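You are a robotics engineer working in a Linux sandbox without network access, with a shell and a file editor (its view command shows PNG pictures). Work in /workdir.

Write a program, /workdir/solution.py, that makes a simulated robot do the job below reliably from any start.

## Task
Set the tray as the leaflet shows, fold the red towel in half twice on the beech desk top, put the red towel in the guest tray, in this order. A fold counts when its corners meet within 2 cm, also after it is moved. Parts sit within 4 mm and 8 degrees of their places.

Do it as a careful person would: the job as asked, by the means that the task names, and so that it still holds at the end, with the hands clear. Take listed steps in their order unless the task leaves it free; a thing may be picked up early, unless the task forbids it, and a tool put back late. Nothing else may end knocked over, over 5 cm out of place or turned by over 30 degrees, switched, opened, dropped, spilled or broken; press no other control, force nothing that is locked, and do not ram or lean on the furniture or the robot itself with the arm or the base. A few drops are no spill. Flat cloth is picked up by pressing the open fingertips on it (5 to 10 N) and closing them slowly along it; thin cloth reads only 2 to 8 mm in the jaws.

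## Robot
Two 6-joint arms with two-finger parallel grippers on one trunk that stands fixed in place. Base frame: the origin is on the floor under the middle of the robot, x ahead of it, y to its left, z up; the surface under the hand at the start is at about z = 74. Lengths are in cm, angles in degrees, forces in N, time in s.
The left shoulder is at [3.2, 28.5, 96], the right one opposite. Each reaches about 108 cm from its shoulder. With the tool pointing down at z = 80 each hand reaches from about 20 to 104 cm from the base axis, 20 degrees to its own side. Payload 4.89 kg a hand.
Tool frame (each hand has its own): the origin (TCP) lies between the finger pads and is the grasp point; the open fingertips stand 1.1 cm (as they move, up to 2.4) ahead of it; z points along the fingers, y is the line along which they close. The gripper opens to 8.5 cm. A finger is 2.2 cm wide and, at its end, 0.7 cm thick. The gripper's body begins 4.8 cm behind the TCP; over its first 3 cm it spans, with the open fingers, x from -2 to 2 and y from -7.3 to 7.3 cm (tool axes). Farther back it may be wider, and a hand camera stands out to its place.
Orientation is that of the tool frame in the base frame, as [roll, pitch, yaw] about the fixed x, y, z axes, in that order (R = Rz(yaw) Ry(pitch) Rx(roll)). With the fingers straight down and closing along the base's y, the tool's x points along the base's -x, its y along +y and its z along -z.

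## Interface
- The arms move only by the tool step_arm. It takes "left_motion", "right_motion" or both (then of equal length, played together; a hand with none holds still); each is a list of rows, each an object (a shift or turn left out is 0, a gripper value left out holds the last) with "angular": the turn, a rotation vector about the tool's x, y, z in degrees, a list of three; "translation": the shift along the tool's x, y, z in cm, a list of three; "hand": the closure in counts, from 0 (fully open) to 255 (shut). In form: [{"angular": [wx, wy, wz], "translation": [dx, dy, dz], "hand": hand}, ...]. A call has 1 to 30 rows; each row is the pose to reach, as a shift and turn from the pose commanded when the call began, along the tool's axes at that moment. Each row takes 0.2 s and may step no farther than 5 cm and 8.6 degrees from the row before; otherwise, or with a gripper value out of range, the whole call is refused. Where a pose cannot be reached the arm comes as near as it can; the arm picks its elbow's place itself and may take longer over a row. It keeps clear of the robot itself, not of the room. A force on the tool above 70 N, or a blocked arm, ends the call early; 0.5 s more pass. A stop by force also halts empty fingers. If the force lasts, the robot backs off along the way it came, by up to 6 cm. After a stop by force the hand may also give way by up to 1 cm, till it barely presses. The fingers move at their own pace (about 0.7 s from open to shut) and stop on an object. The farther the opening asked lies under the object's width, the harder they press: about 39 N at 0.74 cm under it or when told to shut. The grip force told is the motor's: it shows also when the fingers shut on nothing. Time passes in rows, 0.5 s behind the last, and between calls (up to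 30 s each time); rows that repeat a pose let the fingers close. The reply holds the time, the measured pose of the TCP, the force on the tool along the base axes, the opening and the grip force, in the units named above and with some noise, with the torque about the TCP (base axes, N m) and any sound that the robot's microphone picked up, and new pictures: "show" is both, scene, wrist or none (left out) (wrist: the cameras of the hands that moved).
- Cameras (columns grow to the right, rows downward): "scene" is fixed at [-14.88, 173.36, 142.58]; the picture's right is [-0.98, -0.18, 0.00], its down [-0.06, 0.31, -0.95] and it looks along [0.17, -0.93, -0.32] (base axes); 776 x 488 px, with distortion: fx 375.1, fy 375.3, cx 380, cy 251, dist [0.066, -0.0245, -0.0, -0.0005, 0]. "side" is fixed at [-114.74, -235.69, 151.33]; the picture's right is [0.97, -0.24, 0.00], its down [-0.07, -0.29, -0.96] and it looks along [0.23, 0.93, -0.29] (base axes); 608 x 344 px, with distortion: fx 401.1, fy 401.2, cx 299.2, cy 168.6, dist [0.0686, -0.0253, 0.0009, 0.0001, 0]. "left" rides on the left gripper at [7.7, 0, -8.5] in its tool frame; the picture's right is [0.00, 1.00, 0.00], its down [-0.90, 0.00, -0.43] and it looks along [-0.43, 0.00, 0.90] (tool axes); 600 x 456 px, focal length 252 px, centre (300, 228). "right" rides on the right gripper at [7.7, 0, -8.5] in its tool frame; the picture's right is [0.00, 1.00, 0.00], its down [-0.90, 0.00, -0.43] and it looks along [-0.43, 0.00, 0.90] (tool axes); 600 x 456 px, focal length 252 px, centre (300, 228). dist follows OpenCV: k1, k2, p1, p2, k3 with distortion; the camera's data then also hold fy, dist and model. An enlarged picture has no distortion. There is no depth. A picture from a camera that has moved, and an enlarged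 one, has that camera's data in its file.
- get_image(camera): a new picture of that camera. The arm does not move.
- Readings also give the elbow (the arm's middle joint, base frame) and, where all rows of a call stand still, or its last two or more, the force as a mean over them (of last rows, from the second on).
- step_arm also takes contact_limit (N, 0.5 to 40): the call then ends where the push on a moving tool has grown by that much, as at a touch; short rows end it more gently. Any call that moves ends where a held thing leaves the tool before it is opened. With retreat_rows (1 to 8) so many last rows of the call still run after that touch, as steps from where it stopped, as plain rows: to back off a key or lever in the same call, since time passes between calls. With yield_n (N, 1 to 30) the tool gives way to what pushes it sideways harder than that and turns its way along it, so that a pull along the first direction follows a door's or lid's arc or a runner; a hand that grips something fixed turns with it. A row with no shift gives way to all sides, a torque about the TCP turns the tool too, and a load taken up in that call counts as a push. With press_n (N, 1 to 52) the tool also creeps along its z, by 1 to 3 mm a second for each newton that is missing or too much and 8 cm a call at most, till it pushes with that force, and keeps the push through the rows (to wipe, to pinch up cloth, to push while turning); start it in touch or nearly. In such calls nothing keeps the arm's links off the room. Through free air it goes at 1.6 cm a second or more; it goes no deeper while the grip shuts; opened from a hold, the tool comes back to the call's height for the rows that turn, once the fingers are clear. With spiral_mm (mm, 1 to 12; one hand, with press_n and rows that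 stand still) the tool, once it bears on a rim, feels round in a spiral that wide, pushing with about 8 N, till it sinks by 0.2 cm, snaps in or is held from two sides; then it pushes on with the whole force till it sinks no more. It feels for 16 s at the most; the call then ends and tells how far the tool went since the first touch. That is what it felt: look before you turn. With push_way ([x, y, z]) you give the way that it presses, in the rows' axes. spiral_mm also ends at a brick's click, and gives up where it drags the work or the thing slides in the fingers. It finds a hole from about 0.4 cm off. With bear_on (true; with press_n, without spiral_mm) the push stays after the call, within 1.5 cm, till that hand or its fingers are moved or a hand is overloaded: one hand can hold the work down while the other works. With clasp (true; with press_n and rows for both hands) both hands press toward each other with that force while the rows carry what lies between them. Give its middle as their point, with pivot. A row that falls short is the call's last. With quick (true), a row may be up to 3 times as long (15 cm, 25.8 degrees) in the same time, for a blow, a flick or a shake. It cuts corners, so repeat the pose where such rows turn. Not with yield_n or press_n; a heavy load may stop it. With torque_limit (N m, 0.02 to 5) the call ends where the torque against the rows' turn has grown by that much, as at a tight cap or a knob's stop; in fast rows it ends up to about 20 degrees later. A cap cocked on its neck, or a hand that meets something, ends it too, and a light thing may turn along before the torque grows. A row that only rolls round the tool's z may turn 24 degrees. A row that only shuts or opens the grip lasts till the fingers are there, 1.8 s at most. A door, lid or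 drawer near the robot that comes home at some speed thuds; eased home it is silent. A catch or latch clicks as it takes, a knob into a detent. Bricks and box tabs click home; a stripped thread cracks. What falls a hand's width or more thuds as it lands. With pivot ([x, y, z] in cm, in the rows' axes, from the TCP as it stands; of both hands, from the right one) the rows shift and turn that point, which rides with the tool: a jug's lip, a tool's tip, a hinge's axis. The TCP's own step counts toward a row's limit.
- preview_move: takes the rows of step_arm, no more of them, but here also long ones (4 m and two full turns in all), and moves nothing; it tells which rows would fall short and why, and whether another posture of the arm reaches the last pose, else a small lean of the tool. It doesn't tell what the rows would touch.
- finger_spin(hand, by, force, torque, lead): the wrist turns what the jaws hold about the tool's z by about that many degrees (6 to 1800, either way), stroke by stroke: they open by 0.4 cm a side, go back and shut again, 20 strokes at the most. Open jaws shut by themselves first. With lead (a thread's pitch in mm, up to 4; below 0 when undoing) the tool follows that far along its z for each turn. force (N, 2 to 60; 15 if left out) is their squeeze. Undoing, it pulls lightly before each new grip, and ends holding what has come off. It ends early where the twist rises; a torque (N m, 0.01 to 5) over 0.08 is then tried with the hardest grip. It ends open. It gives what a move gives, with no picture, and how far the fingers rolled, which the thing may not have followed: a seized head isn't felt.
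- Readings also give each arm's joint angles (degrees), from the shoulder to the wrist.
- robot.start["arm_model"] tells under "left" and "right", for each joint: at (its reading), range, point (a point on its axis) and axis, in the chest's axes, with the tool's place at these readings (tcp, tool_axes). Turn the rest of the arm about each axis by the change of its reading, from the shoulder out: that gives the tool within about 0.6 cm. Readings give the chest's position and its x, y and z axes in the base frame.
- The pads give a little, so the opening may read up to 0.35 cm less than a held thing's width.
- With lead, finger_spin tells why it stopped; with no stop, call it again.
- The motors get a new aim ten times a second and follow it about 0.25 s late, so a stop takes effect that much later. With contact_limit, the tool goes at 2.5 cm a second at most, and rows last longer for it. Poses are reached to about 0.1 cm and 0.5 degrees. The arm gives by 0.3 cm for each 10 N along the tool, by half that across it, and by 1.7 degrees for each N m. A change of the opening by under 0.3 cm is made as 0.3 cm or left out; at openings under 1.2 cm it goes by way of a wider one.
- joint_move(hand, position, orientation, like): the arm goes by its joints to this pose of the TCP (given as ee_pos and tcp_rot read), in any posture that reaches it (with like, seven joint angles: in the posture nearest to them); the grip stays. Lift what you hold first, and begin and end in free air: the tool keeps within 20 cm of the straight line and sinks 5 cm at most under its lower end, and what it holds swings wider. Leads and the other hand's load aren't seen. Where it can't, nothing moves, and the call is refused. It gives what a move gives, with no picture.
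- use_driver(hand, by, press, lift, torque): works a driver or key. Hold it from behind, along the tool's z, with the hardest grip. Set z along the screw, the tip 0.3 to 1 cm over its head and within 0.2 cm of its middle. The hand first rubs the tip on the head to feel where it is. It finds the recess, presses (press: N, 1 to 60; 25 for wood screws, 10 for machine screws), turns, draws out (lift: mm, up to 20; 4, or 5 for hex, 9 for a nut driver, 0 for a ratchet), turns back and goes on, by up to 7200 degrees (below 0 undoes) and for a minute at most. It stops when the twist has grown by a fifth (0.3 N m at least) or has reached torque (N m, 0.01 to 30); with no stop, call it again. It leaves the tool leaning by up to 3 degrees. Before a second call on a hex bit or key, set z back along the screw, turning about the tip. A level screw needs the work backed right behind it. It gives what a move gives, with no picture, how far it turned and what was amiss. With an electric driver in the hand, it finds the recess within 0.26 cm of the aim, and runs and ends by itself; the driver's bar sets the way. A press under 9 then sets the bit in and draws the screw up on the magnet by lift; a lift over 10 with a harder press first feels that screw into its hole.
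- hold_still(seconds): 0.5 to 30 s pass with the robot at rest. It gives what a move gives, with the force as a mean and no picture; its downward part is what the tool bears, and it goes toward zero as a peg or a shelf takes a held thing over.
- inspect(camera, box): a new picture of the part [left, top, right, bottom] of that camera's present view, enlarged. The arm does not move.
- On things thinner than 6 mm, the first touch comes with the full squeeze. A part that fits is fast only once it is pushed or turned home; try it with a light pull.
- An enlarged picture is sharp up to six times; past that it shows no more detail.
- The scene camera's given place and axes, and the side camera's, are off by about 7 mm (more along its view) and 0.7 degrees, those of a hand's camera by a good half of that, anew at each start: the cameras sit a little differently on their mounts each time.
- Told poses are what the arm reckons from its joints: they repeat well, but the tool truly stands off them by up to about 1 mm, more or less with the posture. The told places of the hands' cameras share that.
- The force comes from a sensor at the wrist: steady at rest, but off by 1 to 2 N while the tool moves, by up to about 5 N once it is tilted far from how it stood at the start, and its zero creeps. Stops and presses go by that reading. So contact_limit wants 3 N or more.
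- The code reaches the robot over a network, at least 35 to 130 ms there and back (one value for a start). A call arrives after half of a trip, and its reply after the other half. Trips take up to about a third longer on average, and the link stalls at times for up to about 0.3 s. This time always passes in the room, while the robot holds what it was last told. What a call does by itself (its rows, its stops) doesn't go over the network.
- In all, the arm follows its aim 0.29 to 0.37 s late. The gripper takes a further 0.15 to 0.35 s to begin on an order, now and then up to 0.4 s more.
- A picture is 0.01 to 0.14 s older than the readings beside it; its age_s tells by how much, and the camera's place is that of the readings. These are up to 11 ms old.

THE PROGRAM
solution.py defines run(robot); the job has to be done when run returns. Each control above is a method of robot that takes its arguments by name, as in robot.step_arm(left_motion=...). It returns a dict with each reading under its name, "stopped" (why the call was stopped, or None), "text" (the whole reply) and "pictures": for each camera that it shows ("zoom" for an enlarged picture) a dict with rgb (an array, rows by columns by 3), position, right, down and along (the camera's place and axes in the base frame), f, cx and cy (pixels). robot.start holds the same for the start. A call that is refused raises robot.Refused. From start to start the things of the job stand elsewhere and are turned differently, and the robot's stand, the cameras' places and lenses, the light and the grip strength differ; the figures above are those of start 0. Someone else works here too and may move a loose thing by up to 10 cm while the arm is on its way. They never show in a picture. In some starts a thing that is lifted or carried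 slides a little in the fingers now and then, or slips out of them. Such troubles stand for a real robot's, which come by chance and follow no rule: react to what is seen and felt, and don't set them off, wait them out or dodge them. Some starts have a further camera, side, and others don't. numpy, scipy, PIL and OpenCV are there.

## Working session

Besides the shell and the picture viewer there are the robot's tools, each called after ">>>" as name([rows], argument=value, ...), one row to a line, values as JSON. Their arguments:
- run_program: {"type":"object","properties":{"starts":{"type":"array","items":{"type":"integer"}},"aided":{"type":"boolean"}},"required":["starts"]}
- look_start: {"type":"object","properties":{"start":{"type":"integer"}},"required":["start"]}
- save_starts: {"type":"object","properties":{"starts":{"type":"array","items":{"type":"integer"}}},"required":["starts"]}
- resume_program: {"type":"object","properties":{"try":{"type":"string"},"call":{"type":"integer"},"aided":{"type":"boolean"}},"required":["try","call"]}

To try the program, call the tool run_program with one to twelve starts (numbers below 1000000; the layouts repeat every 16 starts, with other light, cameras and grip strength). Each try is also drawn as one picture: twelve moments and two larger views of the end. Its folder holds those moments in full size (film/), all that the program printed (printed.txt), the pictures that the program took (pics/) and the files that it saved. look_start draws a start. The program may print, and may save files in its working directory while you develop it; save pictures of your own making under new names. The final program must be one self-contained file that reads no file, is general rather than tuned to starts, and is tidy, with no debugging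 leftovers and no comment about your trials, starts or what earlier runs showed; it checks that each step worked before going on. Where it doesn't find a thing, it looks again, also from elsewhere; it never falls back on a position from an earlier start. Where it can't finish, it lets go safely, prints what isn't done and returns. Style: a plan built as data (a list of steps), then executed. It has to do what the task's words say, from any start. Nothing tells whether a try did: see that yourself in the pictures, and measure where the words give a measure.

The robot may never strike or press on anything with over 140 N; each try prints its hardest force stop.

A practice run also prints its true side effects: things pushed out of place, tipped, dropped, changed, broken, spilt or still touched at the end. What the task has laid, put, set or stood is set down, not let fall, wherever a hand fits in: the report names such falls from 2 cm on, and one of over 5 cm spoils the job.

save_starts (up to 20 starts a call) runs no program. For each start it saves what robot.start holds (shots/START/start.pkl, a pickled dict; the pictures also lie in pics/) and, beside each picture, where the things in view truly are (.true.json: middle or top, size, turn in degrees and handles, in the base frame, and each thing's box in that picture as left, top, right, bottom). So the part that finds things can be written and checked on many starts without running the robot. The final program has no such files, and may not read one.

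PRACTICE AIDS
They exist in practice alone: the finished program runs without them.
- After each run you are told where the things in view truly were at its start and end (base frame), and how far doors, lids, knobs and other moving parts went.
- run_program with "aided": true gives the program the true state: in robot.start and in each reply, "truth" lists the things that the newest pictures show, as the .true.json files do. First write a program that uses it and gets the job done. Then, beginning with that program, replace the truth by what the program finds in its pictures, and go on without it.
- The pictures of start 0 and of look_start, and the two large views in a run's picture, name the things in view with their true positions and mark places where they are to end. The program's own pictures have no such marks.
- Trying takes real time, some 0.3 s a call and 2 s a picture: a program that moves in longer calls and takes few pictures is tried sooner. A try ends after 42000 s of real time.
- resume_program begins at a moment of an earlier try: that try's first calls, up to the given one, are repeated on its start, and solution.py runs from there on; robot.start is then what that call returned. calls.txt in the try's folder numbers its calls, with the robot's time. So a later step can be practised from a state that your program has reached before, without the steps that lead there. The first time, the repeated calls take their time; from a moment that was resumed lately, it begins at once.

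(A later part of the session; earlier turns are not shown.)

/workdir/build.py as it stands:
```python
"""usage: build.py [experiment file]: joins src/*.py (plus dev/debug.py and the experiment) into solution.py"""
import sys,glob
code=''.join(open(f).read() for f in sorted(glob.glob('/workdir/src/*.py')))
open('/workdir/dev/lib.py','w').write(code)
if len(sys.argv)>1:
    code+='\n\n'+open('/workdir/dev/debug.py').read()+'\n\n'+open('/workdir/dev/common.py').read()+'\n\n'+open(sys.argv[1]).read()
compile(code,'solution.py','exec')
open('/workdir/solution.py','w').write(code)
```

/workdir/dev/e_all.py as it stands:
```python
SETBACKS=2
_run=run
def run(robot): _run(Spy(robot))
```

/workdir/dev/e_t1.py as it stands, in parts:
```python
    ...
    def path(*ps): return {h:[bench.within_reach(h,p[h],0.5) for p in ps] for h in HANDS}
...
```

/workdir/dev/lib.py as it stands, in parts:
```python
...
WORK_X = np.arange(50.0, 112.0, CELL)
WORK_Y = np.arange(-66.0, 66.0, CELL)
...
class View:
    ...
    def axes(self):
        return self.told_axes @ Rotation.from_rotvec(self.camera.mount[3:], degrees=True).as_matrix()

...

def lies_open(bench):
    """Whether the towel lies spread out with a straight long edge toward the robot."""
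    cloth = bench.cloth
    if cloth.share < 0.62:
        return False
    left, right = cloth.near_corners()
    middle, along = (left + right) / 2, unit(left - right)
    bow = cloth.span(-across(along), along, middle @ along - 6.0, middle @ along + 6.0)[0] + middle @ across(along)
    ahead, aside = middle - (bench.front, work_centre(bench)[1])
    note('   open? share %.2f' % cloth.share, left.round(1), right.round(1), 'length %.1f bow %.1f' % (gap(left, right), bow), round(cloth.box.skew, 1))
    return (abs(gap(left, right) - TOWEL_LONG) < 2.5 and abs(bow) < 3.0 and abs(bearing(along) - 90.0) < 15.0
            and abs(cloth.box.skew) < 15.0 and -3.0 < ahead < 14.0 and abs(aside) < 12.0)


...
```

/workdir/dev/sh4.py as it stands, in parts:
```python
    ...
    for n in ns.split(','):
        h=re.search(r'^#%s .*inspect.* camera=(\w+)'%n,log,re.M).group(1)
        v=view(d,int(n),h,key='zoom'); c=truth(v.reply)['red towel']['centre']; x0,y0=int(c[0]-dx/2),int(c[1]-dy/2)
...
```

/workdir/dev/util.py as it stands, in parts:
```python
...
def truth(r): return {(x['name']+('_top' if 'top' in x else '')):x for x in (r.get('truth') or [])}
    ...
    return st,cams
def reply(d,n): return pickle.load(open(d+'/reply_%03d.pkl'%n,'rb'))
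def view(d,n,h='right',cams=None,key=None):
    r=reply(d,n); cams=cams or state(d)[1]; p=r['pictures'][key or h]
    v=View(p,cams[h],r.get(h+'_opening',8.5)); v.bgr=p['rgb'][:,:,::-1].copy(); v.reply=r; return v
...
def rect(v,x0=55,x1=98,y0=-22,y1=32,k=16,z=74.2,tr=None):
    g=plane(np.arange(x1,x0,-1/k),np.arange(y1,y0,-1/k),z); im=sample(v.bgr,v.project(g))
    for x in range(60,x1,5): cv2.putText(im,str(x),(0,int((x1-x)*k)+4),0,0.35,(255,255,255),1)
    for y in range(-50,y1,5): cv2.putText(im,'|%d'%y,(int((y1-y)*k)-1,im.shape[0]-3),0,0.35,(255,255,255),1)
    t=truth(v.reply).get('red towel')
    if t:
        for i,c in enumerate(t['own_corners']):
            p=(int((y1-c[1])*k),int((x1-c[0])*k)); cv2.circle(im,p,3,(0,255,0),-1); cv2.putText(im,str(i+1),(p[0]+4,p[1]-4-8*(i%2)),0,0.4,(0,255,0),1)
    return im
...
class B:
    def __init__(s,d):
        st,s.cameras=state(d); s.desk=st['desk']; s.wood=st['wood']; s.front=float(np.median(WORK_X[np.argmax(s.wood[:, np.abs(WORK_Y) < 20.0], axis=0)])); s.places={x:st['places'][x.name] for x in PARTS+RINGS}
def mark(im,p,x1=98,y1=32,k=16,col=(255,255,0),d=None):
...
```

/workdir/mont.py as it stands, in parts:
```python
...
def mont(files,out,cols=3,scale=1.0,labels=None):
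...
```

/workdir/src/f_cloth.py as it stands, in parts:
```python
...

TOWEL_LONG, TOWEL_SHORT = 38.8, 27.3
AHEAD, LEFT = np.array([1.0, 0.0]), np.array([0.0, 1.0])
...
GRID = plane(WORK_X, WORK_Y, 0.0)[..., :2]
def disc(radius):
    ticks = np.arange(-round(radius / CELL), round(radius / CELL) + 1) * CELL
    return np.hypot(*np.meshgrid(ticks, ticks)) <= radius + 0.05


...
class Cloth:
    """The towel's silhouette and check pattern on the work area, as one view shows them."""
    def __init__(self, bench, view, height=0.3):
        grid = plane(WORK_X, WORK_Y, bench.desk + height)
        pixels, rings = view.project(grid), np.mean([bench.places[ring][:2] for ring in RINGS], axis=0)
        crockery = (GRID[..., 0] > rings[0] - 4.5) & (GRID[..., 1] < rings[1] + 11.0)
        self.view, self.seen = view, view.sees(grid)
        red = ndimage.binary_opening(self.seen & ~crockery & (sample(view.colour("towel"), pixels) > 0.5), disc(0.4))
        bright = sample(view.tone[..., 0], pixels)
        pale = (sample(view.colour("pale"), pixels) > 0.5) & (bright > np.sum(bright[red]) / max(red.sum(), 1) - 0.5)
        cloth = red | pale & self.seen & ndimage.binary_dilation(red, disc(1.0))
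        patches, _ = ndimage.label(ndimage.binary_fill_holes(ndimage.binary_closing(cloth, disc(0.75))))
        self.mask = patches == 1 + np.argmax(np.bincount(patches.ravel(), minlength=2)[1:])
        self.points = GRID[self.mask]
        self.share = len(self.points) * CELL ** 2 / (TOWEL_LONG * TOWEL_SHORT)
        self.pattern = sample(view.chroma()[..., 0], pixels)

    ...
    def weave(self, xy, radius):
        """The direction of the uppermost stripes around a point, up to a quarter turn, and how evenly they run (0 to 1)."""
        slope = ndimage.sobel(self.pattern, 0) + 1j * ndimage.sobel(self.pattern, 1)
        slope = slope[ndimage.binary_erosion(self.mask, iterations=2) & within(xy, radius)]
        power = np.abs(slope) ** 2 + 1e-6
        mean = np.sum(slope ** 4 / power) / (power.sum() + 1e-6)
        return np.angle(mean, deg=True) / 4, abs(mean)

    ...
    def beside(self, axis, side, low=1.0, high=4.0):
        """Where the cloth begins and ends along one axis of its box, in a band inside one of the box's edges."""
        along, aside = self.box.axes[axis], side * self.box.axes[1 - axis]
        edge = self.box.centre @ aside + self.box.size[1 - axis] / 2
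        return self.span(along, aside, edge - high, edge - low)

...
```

```bash
cd /workdir && grep -h "clamped" runs/03[1]*/log.txt runs/029*/log.txt; ls runs | tail -32 | tr '\n' ' '; sed -n '/STEP lay it in the tray/,$p' runs/035_start52/log.txt | sed -n '22,60p' | cut -c1-200; tail -32 runs/031*/log.txt | cut -c1-200
```

```text
clamped 0.24
clamped 0.39
clamped 0.24
clamped 0.03
019_start63 020_start63 021_start63 022_start63 023_start63 024_start63 025_start63 026_start63 027_start63 028_start63 029_start63 030_start63 031_start63 032_start48 032_start49 032_start50 032_start51 032_start54 032_start63 033_start52 033_start53 033_start55 033_start56 033_start57 033_start58 034_start52 035_start52 035_start53 035_start55 035_start56 035_start57 035_start58 #166 2458s inspect camera=right box=[196, 61, 414, 226]
   TRUTH [[55.2,-10.3,74.4],[56.7,-10.4,74.1],[56.5,-11.1,74.3],[55.3,-10.0,74.3]] sides 1.5 1.6 / 0.3 0.8 diag 1.5 1.5 all 1.63
   overhang 3.26
   tray [ 74. -40.] guess [ 74.  -40.3] score 0.82
#167 2471s step_arm t=405.6 | r19 [50.31, -6.65, 75.21] [-105.1, -0.3, -93.4] F[2.7, -2.3, -3.6] o5.47 
#168 2476s step_arm t=407.1 | r4 [55.52, -6.96, 75.17] [-105.2, -0.3, -93.4] F[2.4, -2.9, -3.7] o5.47 show=wrist
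#169 2483s step_arm t=408.6 | r4 [55.08, -6.89, 76.8] [-105.2, -0.3, -93.4] F[3.0, -3.2, -3.8] o5.47 show=wrist
#170 2502s step_arm t=411.4 | r10 [54.53, -6.95, 75.08] [-104.9, -0.1, -93.3] F[2.7, -2.7, -3.8] o1.25 
#171 2521s step_arm t=412.9 | r2 [54.54, -6.95, 75.11] [-104.9, -0.1, -93.3] F[3.5, -2.6, -2.2] o0.42 show=wrist
      towel [[55.2, -10.4, 74.9], [56.7, -10.4, 74.2], [56.6, -11.2, 74.3], [55.4, -10.1, 74.7]] 0.27 75.8
   clamped [0.42]
#172 2599s step_arm t=419.1 | r27 [81.68, -35.57, 100.38] [-152.8, -21.7, -76.7] F[2.3, -1.4, -1.5] o0.42 show=wrist
      towel [[82.9, -38.8, 100.8], [82.1, -38.9, 98.7], [83.6, -39.8, 99.7], [82.8, -38.6, 100.5]] 0.08 100.8
#173 2661s step_arm t=423.2 | r17 [63.88, -43.41, 77.79] [-137.7, -18.0, -81.9] F[2.8, -1.9, -1.3] o0.42 show=wrist
      towel [[65.1, -46.7, 78.2], [64.9, -44.7, 75.1], [66.1, -47.6, 77.1], [65.0, -46.4, 77.9]] 0.23 78.3
#174 2692s step_arm t=425.4 | r7 [65.37, -42.8, 78.89] [-137.7, -18.0, -82.0] F[2.3, -2.0, -2.3] o3.99 show=wrist
      towel [[65.1, -46.7, 77.7], [65.1, -44.7, 75.0], [66.4, -47.7, 77.0], [65.1, -46.6, 77.5]] 0.23 78.3
#175 2713s step_arm t=428.1 | r10 [59.7, -41.74, 90.67] [-137.5, -18.0, -82.0] F[2.5, -1.8, -1.9] o3.99 show=wrist
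      towel [[64.4, -47.0, 75.0], [65.0, -44.7, 74.6], [66.1, -48.1, 74.7], [64.7, -47.2, 75.0]] 0.24 78.3
#176 2725s step_arm t=432.3 | l17 [62.02, 42.0, 102.08] [-179.9, -0.1, 179.8] F[0.1, 0.6, 0.1] o8.51 | r17 [73.92, -40.0, 111.99] [-180.0, 0.0, 180.0] F[-1.0, 0.7, -0.3] o8.51 show=wrist
#177 2727s inspect camera=right box=[194, 57, 404, 217]
   TRUTH [[64.4,-47.0,75.0],[65.0,-44.7,74.6],[66.1,-48.1,74.7],[64.7,-47.2,75.0]] sides 2.4 1.7 / 0.4 3.6 diag 2.0 2.5 all 3.57
   tray [ 74.25 -40.5 ] guess [ 74. -40.] score 0.85
   stowed? [11.75 10.  ]
   quartered? share 0.260 [ 72.5 -39.2] [19.17 14.23] 4.4 17.51 15.03 [-1.   1.1  0.1  1.8]
      towel [[60.4, -10.4, 73.2], [60.7, -13.0, 74.4], [61.0, -13.1, 74.0], [61.0, -10.8, 74.3]] 0.26 76.0
#31 501s inspect camera=right box=[190, 52, 410, 220]
   TRUTH [[60.4, -10.4, 73.2], [60.7, -13.0, 74.4], [61.0, -13.1, 74.0], [61.0, -10.8, 74.3]] all 2.88
overhang 2.7666540499948624 2.093729019165039 20.800082967616618
   tray [ 79.25 -30.5 ] guess [ 78.9 -30.4] score 0.78
#32 512s step_arm t=382.0 | r19 [54.38, -10.25, 75.03] [-105.2, -0.1, -87.9] F[0.7, 0.4, -1.7] o5.49 
#33 518s step_arm t=383.7 | r5 [60.47, -10.06, 75.1] [-105.2, -0.1, -87.9] F[0.3, 0.3, -1.3] o5.49 show=wrist
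#34 528s step_arm t=385.2 | r4 [60.03, -9.99, 76.72] [-105.2, 0.0, -87.9] F[0.8, 0.5, -1.6] o5.49 show=wrist
      towel [[60.1, -10.4, 74.0], [60.7, -13.0, 74.4], [61.0, -13.1, 74.1], [61.0, -10.8, 74.4]] 0.27 76.0
#35 553s step_arm t=387.9 | r10 [59.43, -10.09, 75.02] [-105.2, 0.0, -87.9] F[0.8, 0.4, -1.3] o1.29 
#36 566s step_arm t=389.4 | r2 [59.47, -10.08, 75.15] [-104.9, 0.1, -87.9] F[1.6, 1.0, 1.5] o0.39 show=wrist
      towel [[60.2, -10.4, 74.8], [60.7, -13.1, 74.8], [61.0, -13.0, 74.0], [61.1, -10.8, 74.7]] 0.27 76.0
clamped 0.39
stow [61.65981293 -9.96150605] [8.909209   4.19787926] 21.43135016545714
#37 607s step_arm t=392.6 | r13 [70.08, -4.38, 100.3] [-152.8, -22.9, -74.1] F[1.0, 0.8, -1.1] o0.39 show=both
      towel [[70.5, -4.9, 99.8], [72.0, -6.9, 100.7], [71.0, -7.7, 99.5], [71.2, -5.4, 99.2]] 0.09 100.7
#38 633s step_arm t=395.7 | r12 [86.63, -25.79, 100.94] [-152.7, -23.0, -76.1] F[0.3, 1.6, -0.6] o0.39 show=both
      towel [[87.0, -26.4, 100.5], [88.5, -28.4, 101.4], [87.3, -29.1, 100.1], [87.7, -26.9, 99.9]] 0.09 101.4
#39 649s step_arm t=398.0 | r8 [78.49, -29.65, 92.66] [-145.7, -21.5, -78.8] F[1.0, 1.1, -0.7] o0.39 show=wrist
      towel [[79.0, -30.2, 92.2], [80.2, -32.4, 93.0], [79.2, -32.9, 91.7], [79.6, -30.7, 91.7]] 0.14 93.0
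#40 670s step_arm t=400.9 | r11 [68.6, -34.28, 77.89] [-136.8, -19.0, -81.6] F[2.3, 2.1, 2.4] o0.45 show=wrist
      towel [[69.1, -34.8, 77.4], [70.3, -37.0, 78.4], [69.7, -37.5, 76.9], [69.9, -35.3, 77.0]] 0.22 78.4
#41 685s step_arm t=403.0 | r7 [70.14, -33.73, 78.93] [-137.0, -18.9, -81.6] F[0.9, 1.2, -0.9] o3.99 show=wrist
      towel [[69.7, -34.7, 77.6], [70.6, -37.5, 77.1], [70.3, -37.7, 76.7], [70.3, -35.3, 76.9]] 0.23 78.3
#42 695s step_arm t=405.7 | r10 [64.3, -32.6, 90.71] [-137.0, -18.9, -81.6] F[0.8, 0.9, -0.7] o3.99 show=wrist
      towel [[68.2, -35.3, 74.8], [70.2, -37.5, 74.8], [70.1, -37.8, 74.6], [69.6, -35.6, 74.9]] 0.24 78.3
#43 703s step_arm t=409.7 | l17 [62.03, 42.01, 102.05] [-180.0, 0.3, 180.0] F[0.0, 0.6, 0.8] o8.49 | r17 [79.28, -30.44, 111.98] [-179.7, -0.1, -180.0] F[-0.3, -0.2, -0.2] o8.52 show=wrist
#44 704s inspect camera=right box=[189, 65, 405, 229]
   TRUTH [[68.2, -35.3, 74.8], [70.2, -37.5, 74.8], [70.1, -37.8, 74.6], [69.6, -35.6, 74.9]] all 3.15
   folded? share 0.254 [ 78.9 -29.7] [20.6 12.9] 3.2 1.9
   tray [ 79.25 -30.75] guess [ 79.2 -30.5] score 0.82
in tray [11.25  7.75]
```

```bash
cd /workdir && sed -n '/STEP lay it in the tray/,$p' runs/035_start58/log.txt | sed -n '22,42p' | cut -c1-200; for s in 52 53 55 56 57 58; do grep -B1 -E "STEP (spread|smooth|fold|lay)" runs/035_start$s/log.txt | grep -v "^--" | head -0; awk '/^#/{t=$2} /STEP (spread|smooth|fold|lay)/{printf "%s@%s ", $2, t}' runs/035_start$s/log.txt; echo; done
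```

```text
   TRUTH [[55.2,-10.0,74.6],[57.1,-10.1,74.1],[57.1,-10.7,74.3],[55.6,-10.3,74.1]] sides 2.0 1.6 / 0.7 0.6 diag 2.0 1.5 all 2.05
   overhang 3.00
   tray [ 74.25 -40.25] guess [ 74.  -40.4] score 0.87
#153 2481s step_arm t=399.6 | r19 [50.42, -7.05, 75.17] [-105.2, -0.1, -91.9] F[1.8, 1.2, 1.8] o5.51 
#154 2487s step_arm t=401.2 | r4 [55.52, -7.15, 75.12] [-105.2, -0.1, -92.0] F[0.8, 1.3, 1.0] o5.51 show=wrist
#155 2492s step_arm t=402.9 | r4 [55.11, -7.17, 76.76] [-105.2, -0.1, -91.9] F[1.3, 1.3, 0.7] o5.51 show=wrist
#156 2512s step_arm t=405.7 | r10 [54.56, -7.14, 75.07] [-105.2, -0.1, -91.9] F[1.5, 0.9, 1.1] o1.33 
#157 2524s step_arm t=407.3 | r2 [54.58, -7.14, 75.1] [-105.1, -0.2, -91.9] F[2.2, 0.8, 3.0] o0.31 show=wrist
      towel [[55.3, -9.9, 75.5], [57.1, -10.1, 74.1], [57.1, -10.7, 74.2], [55.7, -10.3, 74.7]] 0.27 75.8
   clamped [0.31]
SETBACK the jaws did not close on all layers of the towel, or not on them alone
#158 2534s step_arm t=408.9 | r1 [54.57, -7.15, 75.07] [-105.1, -0.2, -91.9] F[1.8, 0.5, 1.4] o4.99 
#159 2549s step_arm t=414.4 | r23 [61.81, -42.08, 101.93] [179.9, 0.0, 179.9] F[-0.7, -0.8, 0.2] o4.99 
#160 2552s step_arm t=415.4 | l1 [62.07, 42.01, 102.01] [180.0, -0.3, 180.0] F[-1.4, -0.2, 0.0] o8.53 
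#161 2556s step_arm t=417.1 | l4 [62.03, 41.93, 102.02] [180.0, -0.1, 180.0] F[-0.7, 0.3, 0.8] o8.53 
#162 2564s step_arm t=419.9 | l10 [62.01, 41.97, 102.03] [180.0, -0.1, 180.0] F[0.0, 0.3, 1.1] o8.53 | r10 [64.74, -3.57, 111.97] [-179.9, 0.1, 179.9] F[-0.4, -0.6, -0.6] o8.53 show=wrist
      towel [[55.2, -10.1, 74.7], [57.1, -10.1, 74.1], [57.1, -10.7, 74.3], [55.7, -10.3, 74.1]] 0.27 75.8
#163 2565s inspect camera=right box=[189, 67, 405, 232]
   TRUTH [[55.2,-10.1,74.7],[57.1,-10.1,74.1],[57.1,-10.7,74.3],[55.7,-10.3,74.1]] sides 2.0 1.5 / 0.8 0.6 diag 2.0 1.4 all 2.03
   quartered? share 0.285 [64.9 -3.6] [21.1  13.97] -2.2 21.62 14.42 [ 0.6  0.3 -0.1  0.8]
STEP lay it in the tray
spread@408s smooth@1196s fold@1551s fold@1855s lay@2327s 
spread@355s smooth@2020s fold@2627s spread@2951s spread@7705s 
spread@367s smooth@1870s fold@2120s fold@2397s lay@2862s lay@3010s lay@3120s 
spread@332s smooth@1093s fold@1442s spread@1832s smooth@3816s fold@4095s fold@4386s spread@4948s smooth@6073s fold@6535s 
spread@357s smooth@1189s fold@1572s spread@1914s smooth@3256s fold@3570s fold@3894s spread@4542s smooth@6626s fold@7054s 
spread@357s smooth@1083s fold@1433s fold@1819s lay@2323s lay@2565s lay@2665s 
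```

```bash
cd /workdir && grep -nE "^#(11[3-9]|12[0-8]) " runs/035_start55/log.txt | grep show | cut -d' ' -f1,5-9 | tr '\n' ' '; echo; grep -nE "^#(19[6-9]|20[0-9]|21[0-4]) " runs/035_start56/log.txt | grep show | cut -d' ' -f1,5-8| tr '\n' ' '; sed -n '/^#196 /,/^#214 /p' runs/035_start56/log.txt | grep -E "towel|clamp" | cut -c1-120; cat dev/p.py
```

```text
199:#114 | l13 [59.48, 21.83, 76.36] 203:#117 | l4 [55.16, 23.74, 75.09] 205:#118 | l4 [54.84, 23.65, 76.77] 208:#120 | l2 [54.29, 23.48, 75.04] 211:#121 | l14 [63.94, 23.43, 104.27] 215:#123 | l6 [51.82, 23.68, 104.61] 217:#124 | l19 [84.27, 23.83, 77.11] 219:#125 | l4 [85.49, 23.91, 77.07] 221:#126 | l8 [87.68, 23.86, 85.1] 223:#127 | l14 [74.3, 5.99, 111.92] 
360:#197 | l12 [65.45, 22.32, 365:#200 | l8 [59.48, 22.02, 369:#203 | l4 [55.22, 23.91, 371:#204 | l4 [54.91, 23.86, 374:#206 | l2 [54.3, 23.63, 377:#207 | l14 [63.95, 23.58, 381:#209 | l6 [51.84, 23.89, 383:#210 | l19 [84.31, 23.96, 385:#211 | l4 [85.5, 23.96, 387:#212 | l8 [87.68, 23.96, 389:#213 | l14 [74.24, 5.94,       towel [[82.2, -13.2, 74.6], [55.5, -13.8, 73.3], [55.3, 25.5, 73.5], [82.0, 25.2, 74.4]] 0.97 74.9
      towel [[82.2, -13.2, 74.6], [55.5, -13.6, 73.1], [55.1, 25.4, 73.7], [82.0, 25.2, 74.4]] 0.96 75.0
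      towel [[82.2, -13.2, 74.6], [55.3, -13.6, 73.7], [55.0, 25.3, 74.3], [82.0, 25.2, 74.4]] 0.96 75.0
      towel [[82.2, -13.2, 74.6], [55.2, -13.6, 74.7], [55.0, 25.2, 74.8], [82.0, 25.2, 74.4]] 0.96 75.1
   clamped [0.2, 0.16]
      towel [[66.1, -13.6, 76.1], [64.2, -13.7, 103.3], [64.0, 25.2, 103.6], [65.1, 24.9, 76.2]] 0.14 103.8
      towel [[55.1, -13.5, 76.4], [52.0, -14.0, 103.6], [51.9, 25.4, 103.9], [51.7, 24.7, 76.5]] 0.11 104.0
      towel [[58.8, -13.4, 74.3], [84.5, -14.0, 76.0], [84.4, 25.4, 76.6], [60.2, 25.9, 74.1]] 0.96 76.7
      towel [[58.8, -13.4, 74.3], [85.9, -13.5, 75.6], [87.0, 25.4, 74.2], [60.1, 25.8, 74.1]] 0.99 75.6
      towel [[58.8, -13.4, 74.3], [85.6, -13.2, 76.0], [87.0, 25.4, 74.2], [60.1, 25.8, 74.1]] 0.99 76.0
"""p.py RUN cols scale n:key ...: raw pictures of replies"""
from util import *
d='/workdir/runs/'+sys.argv[1]; ims=[]; names=[]
for a in sys.argv[4:]:
    n,k=a.split(':'); k={'l':'left','r':'right','z':'zoom','s':'scene','d':'side'}[k]
    ims.append(reply(d,int(n))['pictures'][k]['rgb'][:,:,::-1].copy()); names.append(a)
mont(ims,'/workdir/view/a.png',int(sys.argv[2]),float(sys.argv[3]),names)
```

```bash
cd /workdir/dev && python p.py 035_start56 4 0.75 200:r 203:r 204:r 206:r 209:r 210:r 211:r 212:r
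```

```text
(no output)
```

View /workdir/view/a.png

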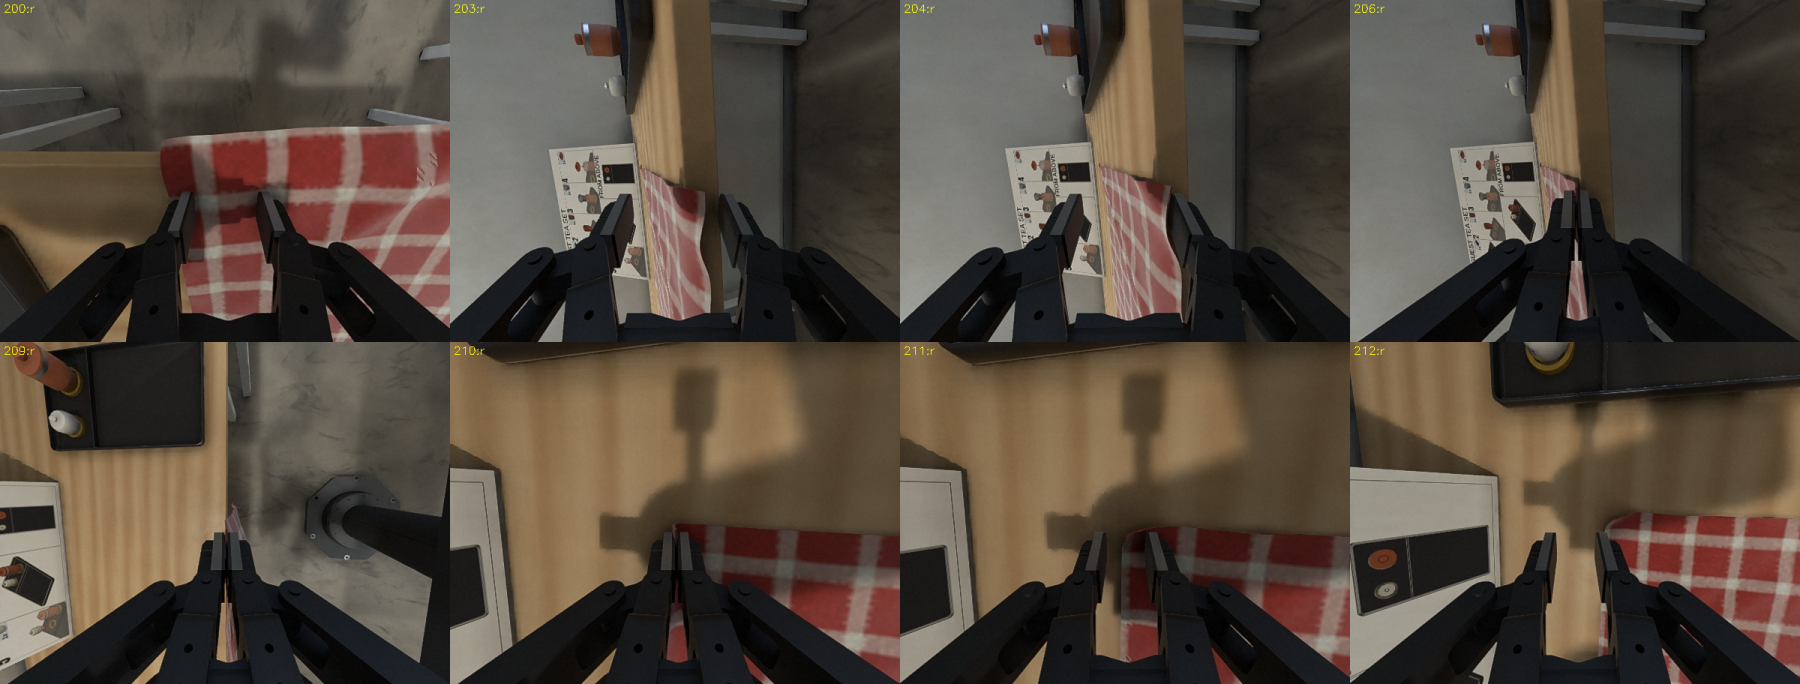

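```bash
cd /workdir && mkdir -p dev/old/src_ctx5 && cp src/* dev/old/src_ctx5/
python - <<'E'
import re
p='/workdir/src/f_cloth.py'; s=open(p).read()
s=s.replace('TOWEL_LONG, TOWEL_SHORT = 38.8, 27.3','TOWEL_LONG, TOWEL_SHORT = 39.3, 27.5')
s=s.replace('''        cloth = red | pale & self.seen & ndimage.binary_dilation(red, disc(1.0))
''','''        cloth = red | pale & self.seen & ndimage.binary_dilation(red, disc(1.0)) & (GRID[..., 0] > bench.front)
''')
open(p,'w').write(s)
p='/workdir/dev/util.py'; s=open(p).read()
s=s.replace("s.front=float(np.median(WORK_X[np.argmax(s.wood[:, np.abs(WORK_Y) < 20.0], axis=0)]))","s.front=st.get('front',57.3)")
open(p,'w').write(s)
E
python build.py dev/e_all.py; cd dev; cat > t21.py <<'E'
"""t21.py kind RUN_start...: silhouette measures of halved / quartered views against the truth"""
from util import *
kind=sys.argv[1]; ims=[]; names=[]
for a in sys.argv[2:]:
    d='/workdir/runs/'+a; L=open(d+'/log.txt').read().split('\n'); b=B(d)
    for i,l in enumerate(L):
        if 'TRUTH' not in l: continue
        n=int(L[i-1].split()[0][1:]); h=re.search(r'camera=(\w+)',L[i-1]).group(1); C=np.array(eval(l.split()[1]))
        r=reply(d,n-1) if os.path.exists(d+'/reply_%03d.pkl'%(n-1)) else None
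        if r is None or h not in r['pictures']: continue
        lo=truth(r)['red towel']['lies_open']; D=np.linalg.norm(C[:,None]-C[None],axis=-1)
        if kind=='h' and not (0.47<lo<0.56 and max(D[0,3],D[1,2])<4): continue
        if kind=='q' and not (0.22<lo<0.33 and np.sort(D.ravel())[9]<4): continue
        v=view(d,n-1,h); c=Cloth(b,v,0.4 if kind=='h' else 0.8); x=c.box; aw,lf=x.axes
        P=C[:,:2]@x.axes.T; o=np.argsort(-P[:,1])
        nl=np.array([c.beside(0,1.0,0.7,3.0)[0],c.beside(1,-1.0,0.7,3.0)[1]]); nr=np.array([c.beside(0,-1.0,0.7,3.0)[0],c.beside(1,-1.0,0.7,3.0)[0]])
        dep=[np.ptp(c.beside(0,s)) for s in (1.0,-1.0)]; w=[np.ptp(c.beside(1,s)) for s in (-1.0,1.0)]
        f=lambda A:' '.join('%+.1f%+.1f'%tuple(p) for p in A)
        if kind=='h': print(a[-2:],n,'sh %.3f'%c.share,x.size.round(1),'%.0f'%x.skew,'depth L/R %.1f %.1f width n/f %.1f %.1f'%(*dep,*w),'| L',f(P[o[:2]]-nl),'| R',f(P[o[2:]]-nr),'| %.1f %.1f'%(D[0,3],D[1,2]),'over %.1f true %.1f'%(b.front-(nl@x.axes)[0],b.front-C[o[:2],0].min()))
        else: print(a[-2:],n,'sh %.3f'%c.share,x.size.round(1),'%.0f'%x.skew,'depth L/R %.1f %.1f width n/f %.1f %.1f'%(*dep,*w),'| R',f(P-nr),'| %.1f'%D.max(),'over %.1f true %.1f'%(b.front-(nr@x.axes)[0],b.front-C[:,0].min()),'even %.2f'%c.weave(x.centre,25)[1])
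        cx,cy=x.centre; x1,y1=int(cx+14),int(cy+17); im=rect(v,x1-28,x1,y1-34,y1,k=9,z=74.4)
        e=c.mask&~ndimage.binary_erosion(c.mask)
        for p in GRID[e]: cv2.circle(im,(int((y1-p[1])*9),int((x1-p[0])*9)),0,(255,255,0),-1)
        ims.append(im); names.append(a[-2:]+' #%d'%n)
mont(ims,'/workdir/view/a.png',6,1.0,names)
E
python t21.py q 035_start52 035_start55 035_start56 035_start57 035_start58;  python t21.py h 035_start52 035_start53 035_start55 035_start56 035_start57 035_start58
```

```text
52 155 sh 0.246 [19.5 13.3] -1 depth L/R 19.5 19.5 width n/f 13.4 13.6 | R +0.4-0.4 +1.1+0.0 +1.0-0.7 -0.2+0.6 | 1.8 over -0.5 true -0.2 even 0.60
52 161 sh 0.253 [19.7 13.5] -1 depth L/R 19.3 20.2 width n/f 13.9 13.8 | R +0.5+0.1 +1.9+0.1 +1.8-0.5 +0.4+0.6 | 1.7 over 2.8 true 2.4 even 0.62
52 166 sh 0.252 [19.6 13.5] -4 depth L/R 19.3 19.8 width n/f 14.0 13.9 | R +0.3+0.1 +1.9+0.1 +1.7-0.6 +0.4+0.4 | 1.6 over 2.4 true 2.0 even 0.63
52 177 sh 0.261 [19.2 14.3] 4 depth L/R 20.2 17.7 width n/f 15.0 14.2 | R +0.6+1.7 +1.4+4.0 +2.2+0.5 +0.9+1.5 | 3.6 over -6.7 true -7.2 even 0.55
55 166 sh 0.267 [19.6 14.3] -5 depth L/R 19.7 19.8 width n/f 16.1 13.3 | R +1.7+15.4 +1.2-0.2 +1.8-0.9 +1.3+0.5 | 16.3 over -0.2 true -1.5 even 0.33
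55 171 sh 0.266 [19.8 14.4] -3 depth L/R 19.5 19.7 width n/f 15.0 13.2 | R +0.2+13.3 +1.4-0.8 +2.0-1.5 +1.6-0.1 | 15.0 over 2.1 true 1.2 even 0.36
55 182 sh 0.268 [19.8 14.2] -3 depth L/R 19.6 19.8 width n/f 15.2 13.3 | R +0.1+13.3 +1.4-0.8 +2.1-1.6 +1.8-0.1 | 15.1 over 2.1 true 1.4 even 0.36
55 193 sh 0.267 [19.8 14.5] -3 depth L/R 19.6 19.9 width n/f 15.0 13.2 | R +0.1+13.2 +1.4-0.8 +2.0-1.6 +1.8-0.1 | 15.0 over 2.1 true 1.4 even 0.36
52 129 sh 0.501 [19.5 27.5] 12 depth L/R 19.4 19.2 width n/f 28.3 27.1 | L +0.2-0.1 +0.1-1.1 | R -0.1+0.5 -0.3-0.3 | 1.0 0.8 over 3.3 true 3.1
52 134 sh 0.498 [19.3 27.5] 5 depth L/R 19.5 19.1 width n/f 27.9 27.1 | L +0.3+0.3 +0.2-0.8 | R -0.1+0.4 -0.4-0.4 | 1.1 0.8 over 1.2 true 1.0
53 155 sh 0.495 [19.5 27.1] 11 depth L/R 19.6 19.4 width n/f 27.6 26.9 | L +0.1+0.3 +1.4-0.5 | R -0.2+0.2 +0.1-0.3 | 0.6 2.3 over 3.2 true 3.2
53 161 sh 0.494 [19.5 27. ] 11 depth L/R 19.6 19.6 width n/f 27.6 27.0 | L +0.1+0.3 +1.4-0.4 | R -0.2+0.3 +0.1-0.2 | 0.6 2.3 over 3.2 true 3.2
53 163 sh 0.500 [19.6 27.3] 11 depth L/R 19.5 19.6 width n/f 27.4 27.2 | L +0.1+0.4 +1.4-0.4 | R -0.2+0.2 +0.2-0.3 | 0.6 2.3 over 3.2 true 3.2Traceback (most recent call last):
  File "/workdir/dev/t21.py", line 8, in <module>
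    n=int(L[i-1].split()[0][1:]); h=re.search(r'camera=(\w+)',L[i-1]).group(1); C=np.array(eval(l.split()[1]))
ValueError: invalid literal for int() with base 10: 'owel'
Traceback (most recent call last):
  File "/workdir/dev/t21.py", line 8, in <module>
    n=int(L[i-1].split()[0][1:]); h=re.search(r'camera=(\w+)',L[i-1]).group(1); C=np.array(eval(l.split()[1]))
ValueError: invalid literal for int() with base 10: 'owel'
```

View /workdir/view/a.png

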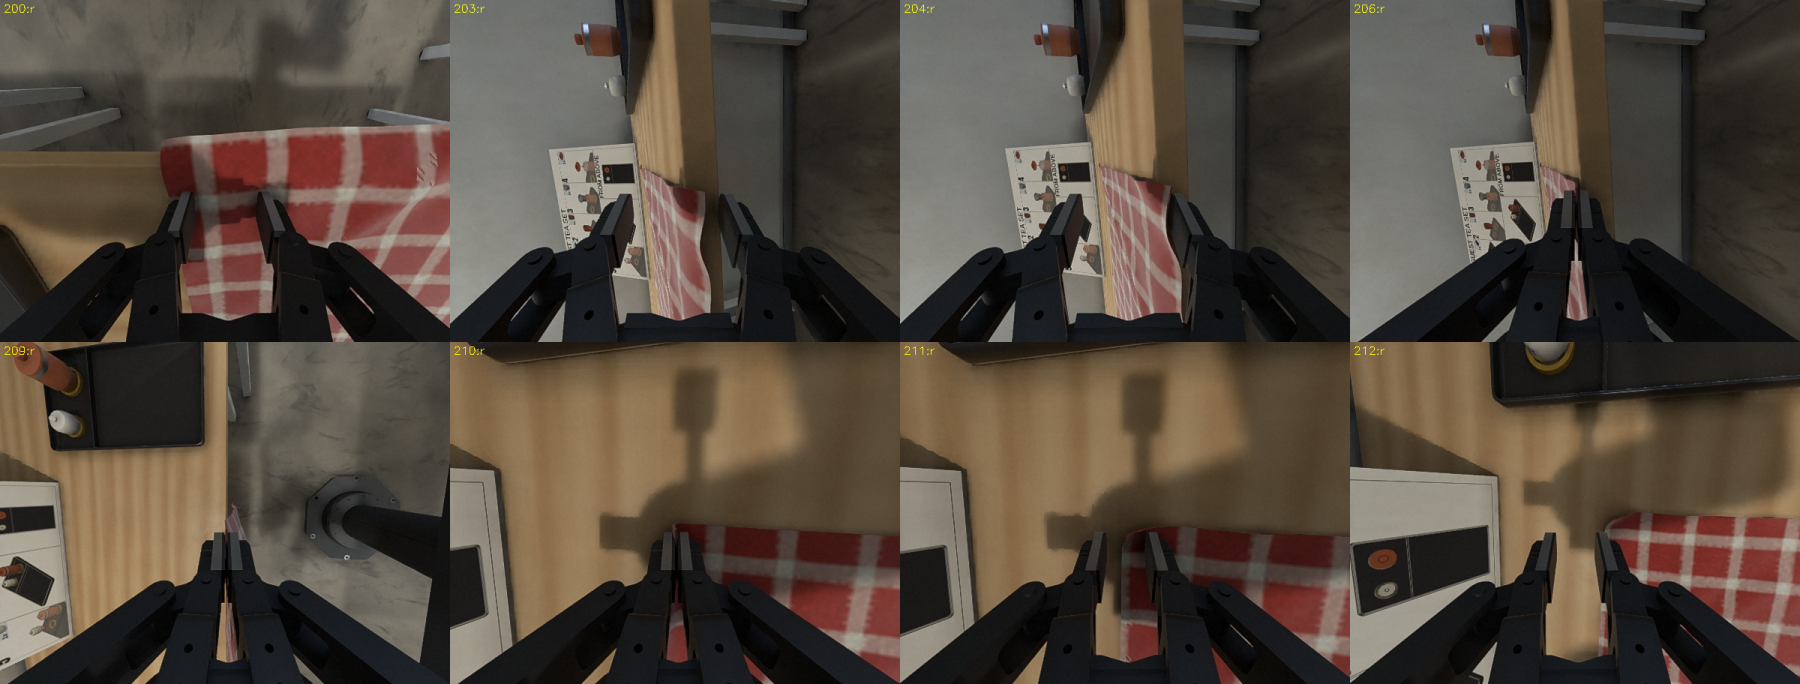

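```bash
cd /workdir/dev && python - <<'E'
s=open('t21.py').read()
s=s.replace("n=int(L[i-1].split()[0][1:]); h=re.search(r'camera=(\\w+)',L[i-1]).group(1);","z=L[i-1] if L[i-1][0]=='#' else L[i-2]; n=int(z.split()[0][1:]); h=re.search(r'camera=(\\w+)',z).group(1);")
open('t21.py','w').write(s)
E
python t21.py q 035_start56 035_start57 035_start58;  python t21.py h 035_start55 035_start56 035_start57 035_start58
```

```text
56 254 sh 0.295 [19.5 17.2] 11 depth L/R 13.4 19.9 width n/f 15.6 13.1 | R +0.7+0.5 +13.9+19.0 -0.1+0.5 +0.9-0.2 | 23.2 over -1.4 true -1.2 even 0.31
56 260 sh 0.293 [19.3 17.2] 12 depth L/R 13.3 19.8 width n/f 16.0 13.1 | R +0.7+0.5 +14.0+18.9 -0.1+0.4 +0.9-0.3 | 23.2 over -1.4 true -1.2 even 0.33
56 262 sh 0.300 [19.5 17.3] 12 depth L/R 13.5 20.1 width n/f 15.7 13.3 | R +0.7+0.6 +14.1+19.0 -0.1+0.6 +0.9-0.2 | 23.2 over -1.4 true -1.2 even 0.32
57 234 sh 0.304 [19.9 17.6] 11 depth L/R 14.1 20.3 width n/f 15.7 13.2 | R +2.4-0.3 +14.3+20.4 -0.0-0.4 +0.9+0.2 | 25.2 over -3.3 true -3.4 even 0.33
57 240 sh 0.303 [19.8 17.9] 12 depth L/R 13.5 20.2 width n/f 15.4 13.2 | R +2.3-0.4 +14.5+20.2 -0.1-0.4 +0.8+0.2 | 25.2 over -3.4 true -3.4 even 0.33
57 242 sh 0.310 [20.1 17.7] 11 depth L/R 13.4 20.6 width n/f 14.6 13.3 | R +2.4-0.3 +14.3+20.4 -0.0-0.3 +0.9+0.2 | 25.2 over -3.3 true -3.4 even 0.36
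58 142 sh 0.257 [19.8 13.9] 1 depth L/R 19.8 19.8 width n/f 13.8 14.0 | R -0.1-0.1 +1.1+0.8 +1.0+0.1 -0.3+0.5 | 1.6 over -0.8 true -0.5 even 0.65
58 147 sh 0.261 [20.  13.8] 0 depth L/R 19.6 20.8 width n/f 13.8 13.8 | R +0.1+0.3 +2.0+0.4 +2.0-0.2 +0.5+0.1 | 2.0 over 2.5 true 2.4 even 0.65
58 152 sh 0.259 [20.1 13.8] -2 depth L/R 19.5 20.6 width n/f 13.8 13.8 | R +0.0+0.2 +1.9+0.2 +1.9-0.4 +0.4-0.1 | 2.0 over 2.1 true 2.0 even 0.66
58 163 sh 0.260 [19.9 13.8] -2 depth L/R 19.5 20.4 width n/f 13.8 13.8 | R +0.0+0.1 +1.9+0.2 +1.9-0.4 +0.5-0.1 | 2.0 over 2.1 true 2.0 even 0.66
58 174 sh 0.260 [20.1 13.8] -2 depth L/R 19.5 20.6 width n/f 13.8 13.8 | R -0.1+0.1 +1.8+0.2 +1.8-0.4 +0.4-0.1 | 2.0 over 2.1 true 2.1 even 0.66
55 140 sh 0.504 [19.5 27.7] 12 depth L/R 19.7 19.3 width n/f 28.0 27.5 | L +0.6+0.1 +0.6-1.7 | R +0.1+0.4 +0.5-0.2 | 2.6 0.8 over 3.5 true 3.0
55 145 sh 0.501 [19.2 27.6] 4 depth L/R 19.7 19.2 width n/f 27.8 27.3 | L +0.6+0.3 +1.2-1.7 | R +0.1+0.5 +0.5-0.1 | 2.3 0.8 over 1.2 true 0.6
56 115 sh 0.505 [19.6 27.5] 12 depth L/R 19.6 19.4 width n/f 27.9 27.4 | L +0.4-0.1 +0.5-0.8 | R +0.3+0.1 +0.2+0.0 | 0.7 0.2 over 3.5 true 3.0
56 121 sh 0.506 [19.6 27.5] 12 depth L/R 19.6 19.4 width n/f 27.9 27.4 | L +0.4-0.1 +0.5-0.8 | R +0.2+0.1 +0.1+0.1 | 0.7 0.2 over 3.5 true 3.0
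56 123 sh 0.512 [19.7 27.7] 12 depth L/R 19.6 19.6 width n/f 28.0 27.6 | L +0.1-0.1 +0.2-0.8 | R +0.1+0.2 +0.0+0.1 | 0.7 0.2 over 3.2 true 3.0
56 226 sh 0.488 [19.1 27.3] 10 depth L/R 18.9 19.6 width n/f 27.8 26.6 | L +1.6+0.4 +0.3-0.3 | R +0.1+0.4 +0.2-0.3 | 0.8 1.6 over 2.8 true 2.5
56 233 sh 0.492 [19.2 27.3] 6 depth L/R 19.5 19.6 width n/f 27.9 26.5 | L +1.4+0.3 +0.2-0.4 | R +0.1+0.5 +0.2-0.2 | 0.8 1.4 over 1.5 true 1.2
56 324 sh 0.491 [19.4 27. ] 11 depth L/R 19.7 19.3 width n/f 27.2 27.1 | L +0.3+0.1 +1.5+0.0 | R +0.4+0.4 +0.1-0.3 | 1.4 2.3 over 3.2 true 3.0
57 115 sh 0.503 [19.5 27.5] 12 depth L/R 19.5 19.5 width n/f 27.9 27.3 | L +0.8-0.0 -0.0-0.6 | R +0.5+0.2 +0.1-0.1 | 1.2 0.5 over 3.3 true 3.1
57 121 sh 0.505 [19.6 27.6] 12 depth L/R 19.5 19.6 width n/f 27.9 27.2 | L +0.8-0.2 -0.0-0.8 | R +0.5+0.1 +0.1-0.3 | 1.2 0.5 over 3.3 true 3.1
57 123 sh 0.513 [19.7 27.8] 12 depth L/R 19.5 19.7 width n/f 27.8 27.6 | L +0.6+0.1 -0.3-0.6 | R +0.5+0.2 +0.1-0.2 | 1.2 0.5 over 3.0 true 3.1
57 203 sh 0.483 [19.1 27.2] 11 depth L/R 18.8 18.8 width n/f 27.3 26.8 | L +0.1+0.0 +1.8-0.1 | R +0.1-0.3 +1.4-0.8 | 1.4 2.1 over 3.0 true 2.9
57 209 sh 0.485 [19.2 26.8] 8 depth L/R 19.3 19.2 width n/f 27.5 26.4 | L +0.1-0.2 +1.7-0.3 | R +0.1-0.1 +1.5-0.6 | 1.6 2.0 over 1.6 true 1.5
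57 214 sh 0.484 [19.3 26.9] 13 depth L/R 19.3 19.2 width n/f 27.3 26.4 | L +0.1+0.0 +1.6-0.1 | R +0.1-0.2 +1.5-0.7 | 1.5 1.9 over 2.3 true 2.1
57 334 sh 0.496 [19.3 27.3] 12 depth L/R 19.6 19.3 width n/f 27.5 27.3 | L +0.4-0.1 +1.0-0.8 | R +0.1+0.7 +0.2-0.3 | 0.9 1.8 over 3.4 true 3.0
58 116 sh 0.505 [19.6 27.6] 12 depth L/R 19.3 19.3 width n/f 28.2 27.2 | L +0.3+0.1 -0.1-0.6 | R -0.0+0.5 -0.1-0.1 | 0.8 0.7 over 3.4 true 3.4
58 121 sh 0.504 [19.3 27.6] 5 depth L/R 19.7 19.2 width n/f 28.0 27.3 | L +0.5+0.2 -0.0-0.5 | R -0.0+0.5 -0.2-0.1 | 0.8 0.7 over 1.3 true 1.2
```

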